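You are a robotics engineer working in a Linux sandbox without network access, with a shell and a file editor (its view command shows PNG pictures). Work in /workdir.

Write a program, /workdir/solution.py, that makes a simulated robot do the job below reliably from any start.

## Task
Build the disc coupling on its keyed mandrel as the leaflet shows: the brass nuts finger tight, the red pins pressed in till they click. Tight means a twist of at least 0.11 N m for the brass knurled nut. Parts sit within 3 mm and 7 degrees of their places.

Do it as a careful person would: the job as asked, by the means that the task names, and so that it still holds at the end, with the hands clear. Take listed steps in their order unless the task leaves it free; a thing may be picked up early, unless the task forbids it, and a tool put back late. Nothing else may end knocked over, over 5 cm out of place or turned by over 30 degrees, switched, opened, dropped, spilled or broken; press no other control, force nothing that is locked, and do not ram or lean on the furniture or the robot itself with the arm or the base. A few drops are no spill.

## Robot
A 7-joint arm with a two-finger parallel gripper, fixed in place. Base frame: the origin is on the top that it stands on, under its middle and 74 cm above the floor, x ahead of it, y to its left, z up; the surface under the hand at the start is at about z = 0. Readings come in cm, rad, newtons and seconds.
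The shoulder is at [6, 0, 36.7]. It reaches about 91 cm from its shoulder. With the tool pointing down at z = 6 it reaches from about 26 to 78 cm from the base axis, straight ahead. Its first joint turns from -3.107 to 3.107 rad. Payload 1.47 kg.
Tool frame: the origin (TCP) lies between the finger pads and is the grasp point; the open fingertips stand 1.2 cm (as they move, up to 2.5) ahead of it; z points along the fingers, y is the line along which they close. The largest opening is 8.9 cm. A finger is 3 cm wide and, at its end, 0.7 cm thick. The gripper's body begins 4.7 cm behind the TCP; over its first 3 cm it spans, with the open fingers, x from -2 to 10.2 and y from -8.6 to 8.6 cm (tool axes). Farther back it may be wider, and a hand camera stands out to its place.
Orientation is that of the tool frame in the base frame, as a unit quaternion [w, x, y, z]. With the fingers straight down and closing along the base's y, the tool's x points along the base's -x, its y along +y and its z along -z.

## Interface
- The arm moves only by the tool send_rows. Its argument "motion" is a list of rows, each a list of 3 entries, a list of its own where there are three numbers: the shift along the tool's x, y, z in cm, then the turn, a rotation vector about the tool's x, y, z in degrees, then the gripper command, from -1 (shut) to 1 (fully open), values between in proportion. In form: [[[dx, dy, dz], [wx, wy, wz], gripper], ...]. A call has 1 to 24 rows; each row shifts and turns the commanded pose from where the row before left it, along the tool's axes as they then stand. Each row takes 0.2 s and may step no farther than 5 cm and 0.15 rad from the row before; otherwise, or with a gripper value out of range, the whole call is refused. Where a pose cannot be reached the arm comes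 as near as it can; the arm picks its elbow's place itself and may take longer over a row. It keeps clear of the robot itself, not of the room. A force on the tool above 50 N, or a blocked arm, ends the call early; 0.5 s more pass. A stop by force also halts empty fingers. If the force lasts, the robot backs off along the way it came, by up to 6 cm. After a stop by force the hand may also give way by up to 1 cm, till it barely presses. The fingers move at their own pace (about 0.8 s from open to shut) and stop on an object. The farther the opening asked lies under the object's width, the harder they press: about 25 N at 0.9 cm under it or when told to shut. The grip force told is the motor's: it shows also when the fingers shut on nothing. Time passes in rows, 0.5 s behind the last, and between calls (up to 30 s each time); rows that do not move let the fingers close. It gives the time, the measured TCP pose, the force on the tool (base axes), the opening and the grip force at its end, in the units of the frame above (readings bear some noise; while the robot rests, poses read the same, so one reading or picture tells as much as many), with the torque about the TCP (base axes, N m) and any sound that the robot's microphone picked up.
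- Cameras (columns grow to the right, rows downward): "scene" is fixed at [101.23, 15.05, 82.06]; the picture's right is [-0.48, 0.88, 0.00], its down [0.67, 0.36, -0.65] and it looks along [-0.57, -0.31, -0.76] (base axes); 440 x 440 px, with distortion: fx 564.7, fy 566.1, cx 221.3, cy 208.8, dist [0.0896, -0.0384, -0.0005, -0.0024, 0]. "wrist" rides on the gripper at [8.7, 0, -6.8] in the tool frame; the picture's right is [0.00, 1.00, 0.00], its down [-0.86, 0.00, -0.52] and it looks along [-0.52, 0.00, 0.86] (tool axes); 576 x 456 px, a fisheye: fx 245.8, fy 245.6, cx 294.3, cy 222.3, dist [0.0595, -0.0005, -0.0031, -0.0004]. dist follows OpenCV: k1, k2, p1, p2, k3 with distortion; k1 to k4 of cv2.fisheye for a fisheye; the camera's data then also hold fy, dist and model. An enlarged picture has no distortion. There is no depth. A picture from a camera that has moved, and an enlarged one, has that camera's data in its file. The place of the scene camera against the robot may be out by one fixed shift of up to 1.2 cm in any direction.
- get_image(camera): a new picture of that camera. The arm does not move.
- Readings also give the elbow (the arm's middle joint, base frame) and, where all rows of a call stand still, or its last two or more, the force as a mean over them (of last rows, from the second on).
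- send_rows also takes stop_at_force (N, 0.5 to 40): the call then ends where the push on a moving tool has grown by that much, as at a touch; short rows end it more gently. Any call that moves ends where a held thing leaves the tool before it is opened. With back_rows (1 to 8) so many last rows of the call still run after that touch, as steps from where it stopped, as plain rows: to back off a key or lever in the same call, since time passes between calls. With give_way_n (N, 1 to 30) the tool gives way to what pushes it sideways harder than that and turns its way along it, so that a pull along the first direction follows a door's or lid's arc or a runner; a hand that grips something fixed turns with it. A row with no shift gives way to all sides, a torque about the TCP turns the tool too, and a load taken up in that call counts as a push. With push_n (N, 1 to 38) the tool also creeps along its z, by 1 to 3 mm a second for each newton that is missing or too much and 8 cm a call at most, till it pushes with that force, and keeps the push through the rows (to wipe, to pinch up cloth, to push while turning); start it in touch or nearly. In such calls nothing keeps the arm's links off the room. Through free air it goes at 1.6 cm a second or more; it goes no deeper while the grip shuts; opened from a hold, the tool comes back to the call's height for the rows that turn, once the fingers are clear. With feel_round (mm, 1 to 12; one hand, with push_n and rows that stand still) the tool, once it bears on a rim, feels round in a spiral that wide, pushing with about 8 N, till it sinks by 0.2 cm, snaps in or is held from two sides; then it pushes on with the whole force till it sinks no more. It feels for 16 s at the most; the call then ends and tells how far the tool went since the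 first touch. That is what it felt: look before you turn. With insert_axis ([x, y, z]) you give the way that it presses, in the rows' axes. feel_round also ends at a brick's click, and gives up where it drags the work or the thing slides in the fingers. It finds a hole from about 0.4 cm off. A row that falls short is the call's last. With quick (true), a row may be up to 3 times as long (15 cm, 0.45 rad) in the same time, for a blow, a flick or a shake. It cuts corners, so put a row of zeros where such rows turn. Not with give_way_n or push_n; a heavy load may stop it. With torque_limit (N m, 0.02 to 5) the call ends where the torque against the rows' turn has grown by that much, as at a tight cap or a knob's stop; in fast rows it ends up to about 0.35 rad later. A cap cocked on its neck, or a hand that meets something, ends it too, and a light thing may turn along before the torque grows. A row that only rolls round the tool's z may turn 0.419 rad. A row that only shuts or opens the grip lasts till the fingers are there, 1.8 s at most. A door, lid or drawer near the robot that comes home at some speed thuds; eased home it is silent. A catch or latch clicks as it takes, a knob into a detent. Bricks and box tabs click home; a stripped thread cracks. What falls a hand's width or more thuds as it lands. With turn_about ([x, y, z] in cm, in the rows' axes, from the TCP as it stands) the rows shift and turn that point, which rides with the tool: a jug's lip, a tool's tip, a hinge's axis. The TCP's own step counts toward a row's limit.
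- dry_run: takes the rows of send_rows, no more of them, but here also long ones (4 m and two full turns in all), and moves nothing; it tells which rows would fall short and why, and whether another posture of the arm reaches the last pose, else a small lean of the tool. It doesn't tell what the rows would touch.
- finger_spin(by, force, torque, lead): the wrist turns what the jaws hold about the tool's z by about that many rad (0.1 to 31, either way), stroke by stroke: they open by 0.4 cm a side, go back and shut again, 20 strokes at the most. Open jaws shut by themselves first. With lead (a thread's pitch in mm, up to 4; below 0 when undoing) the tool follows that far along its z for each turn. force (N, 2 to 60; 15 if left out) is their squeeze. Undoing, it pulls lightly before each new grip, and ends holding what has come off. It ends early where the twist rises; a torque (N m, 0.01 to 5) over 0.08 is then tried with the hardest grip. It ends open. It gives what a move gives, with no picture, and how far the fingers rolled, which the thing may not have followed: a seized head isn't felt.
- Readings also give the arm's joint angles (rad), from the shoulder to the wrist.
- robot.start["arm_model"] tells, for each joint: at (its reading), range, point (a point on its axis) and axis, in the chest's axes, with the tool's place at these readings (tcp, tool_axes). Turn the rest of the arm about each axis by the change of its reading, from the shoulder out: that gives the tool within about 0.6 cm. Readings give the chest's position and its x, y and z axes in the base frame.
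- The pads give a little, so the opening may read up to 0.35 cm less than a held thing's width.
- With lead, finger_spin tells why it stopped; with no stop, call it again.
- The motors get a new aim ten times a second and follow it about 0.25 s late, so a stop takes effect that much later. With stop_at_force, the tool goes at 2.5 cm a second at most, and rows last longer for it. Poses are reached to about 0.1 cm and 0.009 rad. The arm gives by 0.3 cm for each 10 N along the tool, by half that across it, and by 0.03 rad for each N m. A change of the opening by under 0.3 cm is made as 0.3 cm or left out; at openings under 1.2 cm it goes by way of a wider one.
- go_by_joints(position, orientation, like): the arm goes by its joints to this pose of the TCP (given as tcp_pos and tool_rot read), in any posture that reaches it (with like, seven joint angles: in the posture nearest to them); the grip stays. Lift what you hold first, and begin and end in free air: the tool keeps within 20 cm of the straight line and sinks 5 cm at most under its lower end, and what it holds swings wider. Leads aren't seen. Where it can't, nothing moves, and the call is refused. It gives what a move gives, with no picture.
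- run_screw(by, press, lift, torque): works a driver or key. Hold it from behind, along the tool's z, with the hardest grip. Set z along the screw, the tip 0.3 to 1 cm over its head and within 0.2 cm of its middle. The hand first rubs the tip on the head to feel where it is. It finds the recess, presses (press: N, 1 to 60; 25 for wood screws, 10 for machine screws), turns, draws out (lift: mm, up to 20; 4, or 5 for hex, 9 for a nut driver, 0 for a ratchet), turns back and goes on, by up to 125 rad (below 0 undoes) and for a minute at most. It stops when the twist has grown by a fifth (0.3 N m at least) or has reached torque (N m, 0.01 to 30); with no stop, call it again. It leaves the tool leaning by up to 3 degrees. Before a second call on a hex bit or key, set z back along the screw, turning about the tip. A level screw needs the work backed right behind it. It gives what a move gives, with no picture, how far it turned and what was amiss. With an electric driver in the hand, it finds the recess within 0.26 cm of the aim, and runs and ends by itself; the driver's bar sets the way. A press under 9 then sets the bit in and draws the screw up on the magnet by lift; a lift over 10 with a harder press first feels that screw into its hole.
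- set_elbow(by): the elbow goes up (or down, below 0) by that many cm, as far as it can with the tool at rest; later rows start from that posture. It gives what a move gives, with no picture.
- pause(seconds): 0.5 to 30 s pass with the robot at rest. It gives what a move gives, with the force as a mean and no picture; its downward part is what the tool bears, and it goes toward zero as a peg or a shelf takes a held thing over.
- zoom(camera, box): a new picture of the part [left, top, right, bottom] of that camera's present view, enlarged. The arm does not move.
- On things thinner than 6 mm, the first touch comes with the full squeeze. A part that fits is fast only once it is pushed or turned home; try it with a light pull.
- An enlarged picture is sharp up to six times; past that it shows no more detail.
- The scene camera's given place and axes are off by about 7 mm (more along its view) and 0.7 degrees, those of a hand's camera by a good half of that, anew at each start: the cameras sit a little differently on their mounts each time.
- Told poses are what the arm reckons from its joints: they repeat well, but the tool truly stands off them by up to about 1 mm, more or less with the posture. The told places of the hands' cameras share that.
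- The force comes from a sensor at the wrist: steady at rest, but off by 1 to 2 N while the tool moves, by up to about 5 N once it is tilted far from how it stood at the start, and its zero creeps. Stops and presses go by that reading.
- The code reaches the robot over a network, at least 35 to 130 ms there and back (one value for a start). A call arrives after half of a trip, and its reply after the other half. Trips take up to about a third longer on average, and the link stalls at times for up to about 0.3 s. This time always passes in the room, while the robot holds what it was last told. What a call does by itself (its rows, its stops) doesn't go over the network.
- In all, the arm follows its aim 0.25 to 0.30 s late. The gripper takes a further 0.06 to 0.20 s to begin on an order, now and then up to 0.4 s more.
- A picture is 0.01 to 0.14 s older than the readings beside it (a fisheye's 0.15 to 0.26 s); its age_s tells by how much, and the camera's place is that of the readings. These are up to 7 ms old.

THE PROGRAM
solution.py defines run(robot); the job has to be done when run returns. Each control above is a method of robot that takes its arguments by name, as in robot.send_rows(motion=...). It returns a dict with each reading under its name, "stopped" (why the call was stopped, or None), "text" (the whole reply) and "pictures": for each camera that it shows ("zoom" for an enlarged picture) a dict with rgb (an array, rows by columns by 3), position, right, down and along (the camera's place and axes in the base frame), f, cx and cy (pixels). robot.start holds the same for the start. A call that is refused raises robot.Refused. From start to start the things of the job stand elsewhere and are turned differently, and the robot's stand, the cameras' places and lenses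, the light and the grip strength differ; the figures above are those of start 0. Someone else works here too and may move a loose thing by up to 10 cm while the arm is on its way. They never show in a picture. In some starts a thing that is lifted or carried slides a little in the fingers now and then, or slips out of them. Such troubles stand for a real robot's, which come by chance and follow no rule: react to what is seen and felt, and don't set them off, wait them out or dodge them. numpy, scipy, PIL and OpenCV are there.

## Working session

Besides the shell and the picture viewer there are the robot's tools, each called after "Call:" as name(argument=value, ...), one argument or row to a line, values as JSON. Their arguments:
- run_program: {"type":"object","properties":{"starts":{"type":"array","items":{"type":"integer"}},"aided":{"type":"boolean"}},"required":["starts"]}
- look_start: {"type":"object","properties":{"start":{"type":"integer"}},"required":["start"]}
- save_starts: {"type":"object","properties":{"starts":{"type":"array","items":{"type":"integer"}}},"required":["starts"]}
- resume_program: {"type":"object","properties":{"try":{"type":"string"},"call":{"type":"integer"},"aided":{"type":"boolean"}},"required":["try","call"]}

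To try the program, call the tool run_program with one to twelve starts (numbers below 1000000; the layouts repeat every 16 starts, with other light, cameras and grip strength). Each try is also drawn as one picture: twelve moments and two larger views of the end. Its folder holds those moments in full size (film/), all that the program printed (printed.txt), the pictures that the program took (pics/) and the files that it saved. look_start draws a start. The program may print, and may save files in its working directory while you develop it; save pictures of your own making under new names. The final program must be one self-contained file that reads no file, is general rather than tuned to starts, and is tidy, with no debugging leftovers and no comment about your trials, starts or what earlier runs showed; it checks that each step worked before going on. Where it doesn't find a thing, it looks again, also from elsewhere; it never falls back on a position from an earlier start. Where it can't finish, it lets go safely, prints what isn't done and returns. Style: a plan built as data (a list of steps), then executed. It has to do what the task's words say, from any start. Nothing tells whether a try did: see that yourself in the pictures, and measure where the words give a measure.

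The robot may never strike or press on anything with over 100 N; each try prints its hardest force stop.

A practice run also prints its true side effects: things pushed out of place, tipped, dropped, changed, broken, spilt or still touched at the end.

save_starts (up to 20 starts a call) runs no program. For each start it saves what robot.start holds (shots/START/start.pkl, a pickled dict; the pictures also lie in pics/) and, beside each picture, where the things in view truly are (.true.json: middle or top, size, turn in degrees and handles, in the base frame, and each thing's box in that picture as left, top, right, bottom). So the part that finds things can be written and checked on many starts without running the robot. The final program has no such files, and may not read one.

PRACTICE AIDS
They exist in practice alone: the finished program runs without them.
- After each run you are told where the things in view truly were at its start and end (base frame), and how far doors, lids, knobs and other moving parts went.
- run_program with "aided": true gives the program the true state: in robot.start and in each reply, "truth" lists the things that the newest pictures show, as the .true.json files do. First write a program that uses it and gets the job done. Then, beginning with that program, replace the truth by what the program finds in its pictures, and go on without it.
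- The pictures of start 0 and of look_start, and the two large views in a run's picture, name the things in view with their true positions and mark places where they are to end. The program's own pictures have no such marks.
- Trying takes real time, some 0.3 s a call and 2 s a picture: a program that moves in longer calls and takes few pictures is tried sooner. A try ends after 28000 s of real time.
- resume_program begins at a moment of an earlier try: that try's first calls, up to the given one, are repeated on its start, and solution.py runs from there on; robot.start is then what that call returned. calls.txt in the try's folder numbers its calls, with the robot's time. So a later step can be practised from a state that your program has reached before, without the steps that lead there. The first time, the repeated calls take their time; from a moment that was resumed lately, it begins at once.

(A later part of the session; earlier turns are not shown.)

```bash
cd /workdir; cat src/a_geometry.py src/b_shapes.py
```

```text
"""Builds the disc coupling on its keyed mandrel.

The hand camera surveys the bench and is calibrated on the mandrel's plate.  Each part is
then located by fitting its known outline to enlarged pictures: on the bench, in the
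fingers, and again once it is in place.  Lengths are in cm, angles in rad, and a pose is a
4 x 4 matrix.
"""
import re
from collections import Counter, namedtuple
from contextlib import suppress
from functools import lru_cache
from itertools import chain, islice, permutations, product

import cv2
import numpy as np
from scipy.spatial.transform import Rotation

DEG = np.pi / 180
THIRD = 2 * np.pi / 3
UP = np.array([0.0, 0.0, 1.0])


class Setback(Exception):
    """An action did not work out; the step may be tried again."""


# ---------------------------------------------------------------- geometry

def frame(position=(0, 0, 0), rotation=np.eye(3)):
    pose = np.eye(4)
    pose[:3, :3], pose[:3, 3] = rotation, position
    return pose


def shift(x=0.0, y=0.0, z=0.0):
    return frame((x, y, z))


def turn(x=0.0, y=0.0, z=0.0):
    return frame(rotation=Rotation.from_rotvec([x, y, z]).as_matrix())


def twist(step):
    """The pose for three shifts followed by a rotation vector."""
    return frame(step[:3], Rotation.from_rotvec(step[3:]).as_matrix())


def untwist(pose):
    return np.concatenate([pose[:3, 3], Rotation.from_matrix(pose[:3, :3]).as_rotvec()])


def inverse(pose):
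    return frame(-pose[:3, 3] @ pose[:3, :3], pose[:3, :3].T)


def between(first, second, share):
    return first @ twist(share * untwist(inverse(first) @ second))


def apply(pose, points):
    return np.asarray(points, float) @ pose[:3, :3].T + pose[:3, 3]


def raised(pose, height):
    return shift(z=height) @ pose


def yaw_of(pose):
    return np.arctan2(pose[1, 0], pose[0, 0])


def levelled(pose):
    """The pose stood upright on the bench."""
    return shift(*pose[:2, 3]) @ turn(z=yaw_of(pose))


def wrap(angle, period=2 * np.pi):
    return (angle + period / 2) % period - period / 2


def polar(radius, angle):
    return radius * np.cos(angle), radius * np.sin(angle)


def gap(first, second):
    """Horizontal distance between two poses."""
    return float(np.hypot(*(first[:2, 3] - second[:2, 3])))


def lean_between(first, second):
    """Angle between the z axes of two poses."""
    return float(np.arccos(np.clip(first[:3, 2] @ second[:3, 2], -1, 1)))


def hand_down(heading, tilt=0.0):
    """Fingers down with the camera towards `heading`; a positive tilt lifts the camera."""
    return turn(z=heading) @ turn(x=np.pi) @ turn(y=tilt)


# ---------------------------------------------------------------- shapes of things

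BOLT_CIRCLE = 3.8
PLATE_TOP, MANDREL_TOP = 1.0, 7.4
HUB_HEIGHT, FLANGE, STUD_TOP = 2.8, 0.9, 4.9
BUSH_HEIGHT, NUT_HEIGHT, RING_THICKNESS, RING_HEIGHT = 1.0, 1.6, 0.3, 1.3
PIN_SHANK, PIN_LENGTH = 2.0, 3.2
STAND_TOP, COLUMN_RADIUS, COLUMN_TOP, TALLEST = 10.0, 6.5, 42.0, 27.5
BOLTS = list(product((-3.7, 3.7), (-4.1, 4.1)))
KEY_SIDE = [k * THIRD for k in range(3)]
STUD_SIDE = [np.pi + k * THIRD for k in range(3)]


def disc(radius, cx=0.0, cy=0.0):
    return lambda x, y: np.hypot(x - cx, y - cy) - radius


def slab(x0, x1, y0, y1):
    return lambda x, y: np.maximum(np.maximum(x0 - x, x - x1), np.maximum(y0 - y, y - y1))


def arm_half_width(x):
    return 1.0 + 0.124 * (BOLT_CIRCLE - x)


def spider(first_arm):
    """Signed distance to a hub's three-armed flange."""
    def distance(x, y):
        radius = np.hypot(x, y)
        along, across = polar(radius, wrap(np.arctan2(y, x) - first_arm, THIRD))
        arm = np.where(along < BOLT_CIRCLE, abs(across) - arm_half_width(along),
                       np.hypot(along - BOLT_CIRCLE, across) - 0.98)
        return np.minimum(arm, radius - 1.9)
    return distance


def ring_radius(angle):
    return np.interp(abs(wrap(angle, np.pi / 3)) / DEG, [0, 3, 6, 9, 12, 15, 18, 21, 24, 30],
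                     [4.7, 4.67, 4.57, 4.42, 4.23, 4.1, 4.01, 3.93, 3.89, 3.88])


def ring_blank(x, y):
    radius = np.hypot(x, y)
    return np.maximum(radius - ring_radius(np.arctan2(y, x)), 2.4 - radius)


def curve(points):
    """Edge samples (point and tangent) midway between successive points."""
    points = np.asarray(points, float)
    steps = np.diff(points, axis=0)
    return np.hstack([points[:-1] + steps / 2, steps / np.linalg.norm(steps, axis=1)[:, None]])


def line(start, end, count):
    return curve(np.linspace(start, end, count + 1))


def arc(radius, z, count, centre=(0, 0), start=0.0, end=2 * np.pi):
    angle = start + (end - start) * (np.arange(count) + 0.5) / count
    x, y = polar(radius, angle)
    return np.column_stack([x + centre[0], y + centre[1], np.full(count, z),
                            -np.sin(angle), np.cos(angle), np.zeros(count)])


def moved(pose, edges):
    return np.hstack([apply(pose, edges[:, :3]), edges[:, 3:] @ pose[:3, :3].T])


def spider_edges(arms, z):
    one = np.vstack([arc(0.98, z, 12, (BOLT_CIRCLE, 0), -1.35, 1.35)]
                    + [line((1.7, side * arm_half_width(1.7), z), (BOLT_CIRCLE, side, z), 9)
                       for side in (-1, 1)])
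    return np.vstack([moved(turn(z=angle), one) for angle in arms])


class Shape:
    """Upright prisms (outline, bottom, top) with the edges that pictures show of them.

    `rims` are fixed edges; `barrels` (x, y, radius, bottom, top) are cylinders whose
    outline depends on where the camera is.
    """

    def __init__(self, solids, rims=(), barrels=(), extent=5.3):
        self.solids, self.barrels, self.extent = solids, barrels, extent
        self.rims = np.vstack(rims) if len(rims) else np.zeros((0, 6))
        self._skin = None

    def plus(self, rims, barrels):
        return Shape(self.solids, [self.rims, *rims], [*self.barrels, *barrels], self.extent)

    def edges(self, eye):
        found = [self.rims]
        for x, y, radius, bottom, top in self.barrels:
            towards = np.arctan2(eye[1] - y, eye[0] - x)
            spread = np.arccos(min(1.0, radius / max(np.hypot(eye[0] - x, eye[1] - y), 1e-6)))
            for side in (-1, 1):
                dx, dy = polar(radius, towards + side * spread)
                found.append(line((x + dx, y + dy, bottom), (x + dx, y + dy, top),
                                  int(np.clip(7 * (top - bottom), 4, 14))))
        return np.vstack(found)

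    def hides(self, points, eye, margin):
        """Which points the shape, grown by `margin`, hides from the eye (all in its frame)."""
        rays = eye - points
        rise = np.where(abs(rays[:, 2]) < 1e-6, 1e-6, rays[:, 2])
        hidden = np.zeros(len(points), bool)
        for outline, bottom, top in self.solids:
            ends = np.array([bottom - margin - points[:, 2], top + margin - points[:, 2]]) / rise
            near, far = np.clip(np.sort(ends, axis=0), 0, 1)
            along = near[:, None] + (far - near)[:, None] * np.linspace(0, 1, 24) ** 1.6
            distance = outline(points[:, :1] + along * rays[:, :1],
                               points[:, 1:2] + along * rays[:, 1:2])
            hidden |= (far > near) & (distance.min(axis=1) < margin)
        return hidden

    def covers(self, point, margin):
        """Whether a point lies over or under the shape, grown by `margin`."""
        return any(outline(point[0], point[1]) < margin for outline, _, _ in self.solids)

    @property
    def skin(self):
        """Points that cover the surface."""
        if self._skin is None:
            x, y = np.meshgrid(*[np.arange(-self.extent, self.extent, 0.14)] * 2)
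            points = []
            for outline, bottom, top in self.solids:
                distance = outline(x, y)
                for z in np.linspace(bottom, top, int((top - bottom) / 0.14) + 2):
                    keep = (distance < 0.06) & ((distance > -0.1) | (z in (bottom, top)))
                    points.append(np.column_stack([x[keep], y[keep], np.full(keep.sum(), z)]))
            self._skin = np.vstack(points)
        return self._skin


def make_mandrel():
    corners = [(4.8, -5.2), (4.8, 5.2), (-4.8, 5.2), (-4.8, -5.2)]
    sides = [line((*corners[k - 1], PLATE_TOP), (*corners[k], PLATE_TOP), 30)[1:-1]
             for k in range(4)]
    return Shape(
        [(slab(-4.8, 4.8, -5.2, 5.2), 0, PLATE_TOP), (disc(1.0), PLATE_TOP, MANDREL_TOP - 0.27),
         (disc(0.8), PLATE_TOP, MANDREL_TOP),
         (slab(0, 1.3, -0.3, 0.3), PLATE_TOP, MANDREL_TOP - 0.3)]
        + [(disc(0.62, *bolt), PLATE_TOP, PLATE_TOP + 0.7) for bolt in BOLTS],
        sides + [arc(0.88, PLATE_TOP + 0.13, 20, bolt) for bolt in BOLTS]
        + [arc(0.8, MANDREL_TOP, 32), arc(1.0, MANDREL_TOP - 0.27, 32)])


def make_studded_hub():
    studs = [polar(BOLT_CIRCLE, angle) for angle in STUD_SIDE]
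    return Shape(
        [(disc(1.9), 0, HUB_HEIGHT), (spider(np.pi), HUB_HEIGHT - FLANGE, HUB_HEIGHT)]
        + [(disc(0.3, *stud), HUB_HEIGHT, STUD_TOP - 0.1) for stud in studs],
        [spider_edges(STUD_SIDE, HUB_HEIGHT), arc(1.03, HUB_HEIGHT, 30, start=0.45, end=5.83)]
        + [arc(1.91, HUB_HEIGHT, 4, start=a - 0.25, end=a + 0.25) for a in KEY_SIDE]
        + [arc(0.205, STUD_TOP, 10, stud) for stud in studs],
        [(*stud, 0.3, HUB_HEIGHT + 0.3, STUD_TOP - 0.2) for stud in studs])


def make_drilled_hub():
    return Shape(
        [(disc(1.9), 0, HUB_HEIGHT), (spider(0), 0, FLANGE)],
        [spider_edges(KEY_SIDE, FLANGE), arc(1.03, HUB_HEIGHT, 30, start=0.45, end=5.83),
         arc(1.89, HUB_HEIGHT, 48)]
        + [arc(0.33, FLANGE, 14, polar(BOLT_CIRCLE, angle)) for angle in KEY_SIDE],
        [(0, 0, 1.9, FLANGE + 0.3, HUB_HEIGHT - 0.1)])


def make_ring():
    bushes = [polar(BOLT_CIRCLE, angle) for angle in KEY_SIDE]
    angle = np.linspace(0, 2 * np.pi, 121)
    outline = curve(np.column_stack([*polar(ring_radius(angle), angle), np.zeros(121)]))
    return Shape(
        [(ring_blank, 0, RING_THICKNESS)]
        + [(disc(0.7, *bush), 0, RING_HEIGHT) for bush in bushes],
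        [moved(shift(z=z), edges) for z in (0, RING_THICKNESS)
         for edges in (outline, arc(2.4, 0, 44))]
        + [arc(0.335, RING_THICKNESS, 14, polar(BOLT_CIRCLE, a)) for a in STUD_SIDE]
        + [arc(0.67, RING_HEIGHT, 24, bush) for bush in bushes]
        + [arc(0.4, RING_HEIGHT, 12, bush) for bush in bushes])


def make_spacer():
    return Shape([(disc(0.7), 0, BUSH_HEIGHT)],
                 [arc(0.672, BUSH_HEIGHT, 40), arc(0.39, BUSH_HEIGHT, 20), arc(0.695, 0.03, 28),
                  arc(0.39, 0, 20)],
                 [(0, 0, 0.7, 0.1, BUSH_HEIGHT - 0.1)], extent=0.9)


def make_nut():
    """The knurled end is up, the plain skirt down."""
    return Shape([(disc(0.78), 0.3, NUT_HEIGHT - 0.05), (disc(0.7), 0, NUT_HEIGHT)],
                 [arc(0.735, NUT_HEIGHT, 40), arc(0.375, NUT_HEIGHT, 20), arc(0.655, 0, 28),
                  arc(0.41, 0, 24)],
                 [(0, 0, 0.78, 0.4, NUT_HEIGHT - 0.1)], extent=0.9)


def make_pin():
    """The tip is at the origin and the head is up."""
    return Shape([(disc(0.3), 0.35, PIN_SHANK), (disc(0.7), PIN_SHANK, PIN_LENGTH - 0.1),
                  (disc(0.6), PIN_SHANK, PIN_LENGTH), (disc(0.17), 0, 0.35)],
                 [arc(0.7, PIN_SHANK, 40), arc(0.7, PIN_LENGTH - 0.1, 28),
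                  arc(0.6, PIN_LENGTH, 28), arc(0.17, 0, 12)],
                 [(0, 0, 0.3, 0.4, PIN_SHANK - 0.05),
                  (0, 0, 0.7, PIN_SHANK + 0.05, PIN_LENGTH - 0.15)], extent=0.8)


def make_block(height):
    corners = [(2, -5.8, height), (2, 5.8, height), (-2, 5.8, height), (-2, -5.8, height)]
    return Shape([(slab(-2, 2, -5.8, 5.8), 0, height)],
                 [line(corners[k - 1], corners[k], 36 if k % 2 else 14) for k in range(4)],
                 extent=6.3)


SHAPES = {"nut block": make_block(1.0), "pin block": make_block(2.4),
          "mandrel": make_mandrel(), "studded hub": make_studded_hub(),
          "drilled hub": make_drilled_hub(), "flex ring": make_ring(),
          "spacer bush": make_spacer(), "brass nut": make_nut(), "red pin": make_pin()}
# The hubs with the edges of their undersides too, for when they have fallen over.
OVERTURNED = {
    "studded hub": SHAPES["studded hub"].plus(
        [spider_edges(STUD_SIDE, HUB_HEIGHT - FLANGE), arc(1.89, 0, 48), arc(1.03, 0, 30)],
        [(0, 0, 1.9, 0.1, HUB_HEIGHT - FLANGE - 0.1)]),
    "drilled hub": SHAPES["drilled hub"].plus(
        [spider_edges(KEY_SIDE, 0), arc(1.03, 0, 30),
         *(arc(0.33, 0, 14, polar(BOLT_CIRCLE, angle)) for angle in KEY_SIDE)], [])}

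STAND = Shape([(slab(-16, 13.6, -13, 22), 6, STAND_TOP)], extent=22.5)
MAX_OPENING, FINGER_HALF_WIDTH = 8.9, 1.52


def tip_depth(opening):
    """How far the fingertips stand ahead of the TCP."""
    return float(np.interp(opening, [0, 1.5, 2.2, 3, 4, 5.5, 6.8, 7.5, 8.9],
                           [2.4, 2.48, 2.5, 2.47, 2.4, 2.16, 1.89, 1.71, 1.2]))


def hand_boxes(opening):
    """Boxes (x0, x1, y0, y1, z0, z1) in the tool frame: eight of the fingers, then the rest."""
    tip, half = tip_depth(opening), opening / 2
    finger = [(FINGER_HALF_WIDTH, 0, 0.7, 4, 0), (1.05, 0.7, 1.35, 4, 0.9),
              (1.45, 0.3, 2.2, 6.5, 3.7), (1.0, 2.2, min(5.3, 8.7 - half), 9, 5.4)]
    boxes = [(-wide, wide, *sorted((side * (half + inner), side * (half + outer))),
              tip - back, tip - front)
             for wide, inner, outer, back, front in finger for side in (-1, 1)]
    return boxes + [(-2.3, 3.0, -5.1, 5.1, -9, -4.7), (-3.8, 3.8, -5, 5, -22, -9),
                    (-5.6, -3.2, -1.8, 1.8, -12, -8.3), (7.6, 11, -1.6, 1.6, -10, -6.6),
                    (3.8, 7.6, -0.6, 0.6, -12.5, -9)]


def hand_shape(opening):
    return Shape([(slab(*box[:4]), *box[4:]) for box in hand_boxes(opening)[:9]])


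@lru_cache
def hand_points(opening):
    """Points on the surface of the fingers, and on that of the rest of the hand."""
    clouds = []
    for index, box in enumerate(hand_boxes(opening)):
        spacing = 0.3 if index < 4 else 1.0
        axes = [np.linspace(low, high, int((high - low) / spacing) + 2)
                for low, high in zip(box[::2], box[1::2])]
        points = np.stack(np.meshgrid(*axes), axis=-1).reshape(-1, 3)
        clouds.append(points[((points == box[::2]) | (points == box[1::2])).any(axis=1)])
    return np.vstack(clouds[:4]), np.vstack(clouds[4:])


def hand_cloud(opening):
    fingers, rest = hand_points(round(opening, 1))
    return np.vstack([fingers[::7], rest])
```

```bash
cd /workdir; cat src/c_vision.py
```

```text
# ---------------------------------------------------------------- pictures

Body = namedtuple("Body", "shape pose")
Fit = namedtuple("Fit", "pose quality")


def sample(image, pixels):
    """The image's values at an array of (column, row) places."""
    flat = np.asarray(pixels, np.float32).reshape(-1, 2)
    padded = np.zeros((-(-len(flat) // 512) * 512 or 512, 2), np.float32)
    padded[:len(flat)] = flat
    values = cv2.remap(image, padded.reshape(-1, 512, 2), None, cv2.INTER_LINEAR,
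                       borderMode=cv2.BORDER_REPLICATE)
    return values.reshape(len(padded), -1)[:len(flat)].reshape(pixels.shape[:-1] + image.shape[2:])


def chroma(rgb):
    """Red against green and blue against green, whatever the brightness."""
    return (rgb[..., ::2] - rgb[..., 1:2]) / (rgb.sum(axis=-1, keepdims=True) + 0.06)


def edge_features(rgb):
    return np.dstack([(rgb.mean(axis=2) + 0.02) ** 0.6, 1.2 * chroma(rgb)]).astype(np.float32)


def edge_field(features, floor):
    """Edge strength (0 to 1) times the cosine and sine of twice the gradient's angle."""
    dx, dy = (cv2.Sobel(features, cv2.CV_32F, *order, scale=1 / 8) for order in ((1, 0), (0, 1)))
    xx, yy, xy = (dx * dx).sum(axis=2), (dy * dy).sum(axis=2), (dx * dy).sum(axis=2)
    return np.dstack([xx - yy, 2 * xy]) / (xx + yy + floor ** 2)[..., None]


class Mount:
    """By how much a camera truly stands off its told pose."""

    def __init__(self):
        self.error = np.eye(4)


class Shot:
    """A picture with its camera and the bodies that block its view, such as the hand."""

    def __init__(self, picture, mount, hand=None):
        self.lens = {key: value for key, value in picture.items() if key != "rgb"}
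        self.rgb = np.asarray(picture["rgb"], np.float32) / 255
        axes = np.column_stack([picture["right"], picture["down"], picture["along"]])
        self.told = frame(picture["position"], Rotation.from_matrix(axes).as_matrix())
        self.mount, self.hand, self.blockers = mount, hand, [hand] if hand else []
        self.smooth = cv2.GaussianBlur(self.rgb, (0, 0), 0.8)
        self.features = edge_features(self.smooth)

    @property
    def pose(self):
        return self.told @ self.mount.error

    @property
    def eye(self):
        return self.pose[:3, 3]

    def project(self, points, camera=None):
        local = apply(inverse(self.pose if camera is None else camera), points)
        lens, flat, depth = self.lens, local[..., :2], local[..., 2:]
        if lens.get("model") == "fisheye":
            radius = np.linalg.norm(flat, axis=-1, keepdims=True) + 1e-9
            angle = np.minimum(np.arctan2(radius, depth), 1.5)
            flat = flat * angle * np.polyval([*lens["dist"][::-1], 1], angle ** 2) / radius
        else:
            flat = flat / np.maximum(depth, 1e-3)
            if lens.get("model") == "radial":
                square = np.minimum((flat ** 2).sum(axis=-1, keepdims=True), 1.0)
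                flat = flat * (1 + square * (lens["dist"][0] + square * lens["dist"][1]))
        return flat * [lens["f"], lens.get("fy", lens["f"])] + [lens["cx"], lens["cy"]]

    def contains(self, pixels, border=3):
        height, width = self.rgb.shape[:2]
        inside = ((pixels > border) & (pixels < [width - 1 - border, height - 1 - border]))
        inside = inside.all(axis=-1)
        if self.lens.get("model") == "fisheye":
            centre = [self.lens["cx"], self.lens["cy"]]
            inside &= np.linalg.norm(pixels - centre, axis=-1) < 1.05 * self.lens["f"]
        return inside

    def scale(self, point):
        """Pixels per cm at a point."""
        local = apply(inverse(self.pose), point)
        fisheye = self.lens.get("model") == "fisheye"
        return self.lens["f"] / max(np.linalg.norm(local) if fisheye else local[2], 1.0)

    def sees(self, points, others=()):
        seen = self.contains(self.project(points))
        for shape, pose in [*others, *self.blockers]:
            back = inverse(pose)
            seen &= ~shape.hides(apply(back, points), apply(back, self.eye), 0.03)
        return seen

    def visible_edges(self, body, others=()):
        """The body's edge samples, in its own frame, that nothing hides."""
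        eye = apply(inverse(body.pose), self.eye)
        edges = body.shape.edges(eye)
        edges = edges[~body.shape.hides(edges[:, :3], eye, -0.03)]
        return edges[self.sees(apply(body.pose, edges[:, :3]), others)]

    def outline(self, edges):
        """Where edge samples fall in the picture, and their normals there."""
        pixels = self.project(edges[..., :3])
        along = self.project(edges[..., :3] + 0.01 * edges[..., 3:]) - pixels
        along /= np.linalg.norm(along, axis=-1, keepdims=True) + 1e-12
        return pixels, along[..., ::-1] * [1, -1]

    def nearest_edges(self, pixels, normals, reach):
        """Offset along each normal to the most likely edge, and that edge's contrast."""
        steps = np.arange(-reach - 2, reach + 3)
        places = pixels[:, None] + steps[:, None] * normals[:, None]
        beside = (normals[:, ::-1] * [1, -1])[:, None]
        profile = sum(sample(self.features, places + k * beside) for k in (-1.5, 0, 1.5)) / 3
        slope = np.linalg.norm(profile[:, 2:] - profile[:, :-2], axis=-1)
        before, middle, after = slope[:, :-2], slope[:, 1:-1], slope[:, 2:]
        peaks = (middle >= before) & (middle >= after)
        merit = peaks * np.sqrt(middle) * np.exp(-1.4 * (steps[2:-2] / reach) ** 2)
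        best = np.arange(len(pixels)), merit.argmax(axis=1)
        bend = np.minimum(before[best] - 2 * middle[best] + after[best], -1e-6)
        offset = steps[2:-2][best[1]] + np.clip(0.5 * (before[best] - after[best]) / bend, -1, 1)
        return offset, middle[best] * peaks[best]


Match = namedtuple("Match", "shot points targets normals weights scale")


def match_edges(body, shot, others, reach):
    """Pairs the body's visible edge samples with edges up to `reach` cm from them."""
    edges = shot.visible_edges(body, others)
    scale = shot.scale(body.pose[:3, 3])
    pixels, normals = shot.outline(moved(body.pose, edges))
    offset, contrast = shot.nearest_edges(pixels, normals, max(3, int(reach * scale)))
    return Match(shot, edges[:, :3], pixels + offset[:, None] * normals, normals,
                 np.clip((contrast - 0.012) / 0.04, 0, 1), scale)


def misses(match, pose, camera=None):
    """How far, in pixels, the samples lie from their edges."""
    pixels = match.shot.project(apply(pose, match.points), camera)
    return ((pixels - match.targets) * match.normals).sum(axis=1)


def support(matches, pose):
    """The share of the edge samples that lie on a clear edge."""
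    hits = np.concatenate([(abs(misses(m, pose)) < max(1.0, 0.03 * m.scale)) * m.weights
                           for m in matches])
    return float(hits.sum() / max(len(hits), 25))


def robust_step(residuals, weights, noise, value, spread):
    """Re-weighted least squares about `value`, whose prior is zero give or take `spread`."""
    base = residuals(value)
    slopes = np.column_stack([(residuals(value + step) - base) / 1e-4
                              for step in 1e-4 * np.eye(len(value))])
    change = np.zeros(len(value))
    for _ in range(5):
        trust = weights / (1 + ((base + slopes @ change) / noise) ** 2) / (4 * noise) ** 2
        weighted = slopes.T * trust
        change = np.linalg.solve(weighted @ slopes + np.diag(spread ** -2.0),
                                 -weighted @ base - value / spread ** 2)
    return value + change


def refine(body, shots, spread, others=(), pivot=None, start=None, reach=0.2):
    """Fits a body's pose to pictures.

    The pose may differ from `body.pose` by about `spread`: shifts along and turns about the
    axes of the frame `pivot`.  The search begins at `start`.
    """
    pivot = frame(body.pose[:3, 3]) if pivot is None else pivot
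    spread, rest = np.asarray(spread, float), inverse(pivot) @ body.pose

    def pose_at(value):
        return pivot @ twist(value) @ rest

    value = np.zeros(6) if start is None else untwist(inverse(pivot) @ start @ inverse(rest))
    for span in np.geomspace(reach, 0.05, 5):
        matches = [match_edges(Body(body.shape, pose_at(value)), s, others, span) for s in shots]
        noise = np.concatenate([np.full(len(m.points), max(0.5, span * m.scale / 5))
                                for m in matches])
        value = robust_step(lambda v: np.concatenate([misses(m, pose_at(v)) for m in matches]),
                            np.concatenate([m.weights for m in matches]), noise, value, spread)
    return Fit(pose_at(value), support(matches, pose_at(value)))


def best_guesses(body, shot, pivot, ranges, others, count):
    """Tries a grid of poses about `pivot` and returns the best, unlike each other.

    `ranges` maps an axis (0 to 2 shifts, 3 to 5 turns) to its half range and step.
    """
    axes = [np.arange(-int(half / step + 0.5), int(half / step + 0.5) + 1) * step
            for half, step in (ranges.get(axis, (0, 1)) for axis in range(6))]
    steps = np.array([ranges.get(axis, (0, 1))[1] for axis in range(6)])
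    edges = shot.visible_edges(body, others)
    if len(edges) < 10:
        return [body.pose]
    rest = inverse(pivot) @ body.pose
    edges = moved(rest, edges[::len(edges) // 160 + 1])
    blur = max(0.7, 0.5 * min(ranges[a][1] for a in ranges if a < 3) * shot.scale(pivot[:3, 3]))
    field = cv2.GaussianBlur(edge_field(shot.features, 0.012), (0, 0), blur)
    shifts = np.array(list(product(*axes[:3])))
    values, scores = [], []
    for rotation in product(*axes[3:]):
        turned = moved(pivot @ turn(*rotation), edges)
        normals = shot.outline(turned)[1]
        wanted = np.column_stack([normals[:, 0] ** 2 - normals[:, 1] ** 2, 2 * normals.prod(1)])
        pixels = shot.project(turned[:, :3] + (shifts @ pivot[:3, :3].T)[:, None])
        scores.append((sample(field, pixels) * wanted).sum(axis=2).mean(axis=1))
        values.append(np.hstack([shifts, np.tile(rotation, (len(shifts), 1))]))
    values, scores, guesses = np.vstack(values), np.concatenate(scores), []
    for _ in range(count):
        value = values[scores.argmax()]
        guesses.append(pivot @ twist(value) @ rest)
        scores[(abs(values - value) / steps).max(axis=1) < 1.5] = -1
    return guesses


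def locate(body, shots, ranges, spread, others=(), pivot=None, count=4):
    """A coarse search in the first picture, then the best fit to all of them."""
    pivot = frame(body.pose[:3, 3]) if pivot is None else pivot
    fits = [refine(body, shots, spread, others, pivot, guess, reach=1.3 * ranges[0][1] + 0.02)
            for guess in best_guesses(body, shots[0], pivot, ranges, others, count)]
    return max(fits, key=lambda fit: fit.quality)


def locate_plate(plate, shot, reach):
    ranges = {0: (reach, 0.25), 1: (reach, 0.25), 2: (1.5, 0.5), 5: (4 * reach * DEG, 2.5 * DEG)}
    return locate(Body(SHAPES["mandrel"], plate), [shot], ranges, [3, 3, 2, 0.02, 0.02, 1])


def calibrate(mount, plate, shots):
    """Fits the camera's mounting error and the plate's place together to several views."""
    shape = SHAPES["mandrel"]
    spread = np.array([0.5] * 3 + [0.01] * 3 + [5, 5, 0.005, 1e-3, 1e-3, 1])
    fits = [(shot, locate_plate(plate, shot, 1.5)) for shot in shots]
    views = [(shot, fit.pose) for shot, fit in fits if fit.quality > 0.5]
    if len(views) < 2:
        raise Setback("the mandrel's plate is not in clear view")
    value = np.concatenate([untwist(mount.error), np.zeros(6)])

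    def residuals(v):
        return np.concatenate([misses(m, plate @ twist(v[6:]), m.shot.told @ twist(v[:6]))
                               for m in matches])

    matches = [match_edges(Body(shape, pose), shot, (), 0.06) for shot, pose in views]
    for noise in (20, 5, 1.5, 0.8, 0.6, 0.6):
        value = robust_step(residuals, np.concatenate([m.weights for m in matches]), noise,
                            value, spread)
        mount.error, pose = twist(value[:6]), plate @ twist(value[6:])
        if noise < 1:
            matches = [match_edges(Body(shape, pose), shot, (), 0.1) for shot, _ in views]
    return Fit(levelled(pose), support(matches, pose))


def brightness(shots, points, others=()):
    """Median brightness of those of the points that the pictures show; None if too few."""
    values = np.concatenate([sample(shot.smooth, shot.project(points)).mean(axis=1)
                             [shot.sees(points, others)] for shot in shots])
    return float(np.median(values)) if len(values) >= 3 else None


def turn_to_key(plate, shots):
    """The plate's pose, of two like ones, that has the black key on its x axis."""
    key = [(1.15, 0, z) for z in np.arange(2, 7, 0.5)]
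    post = Body(Shape([(disc(0.95), 0, MANDREL_TOP)]), plate)
    return min((plate, plate @ turn(z=np.pi)),
               key=lambda pose: brightness(shots, apply(pose, key), [post]) or 1)
```

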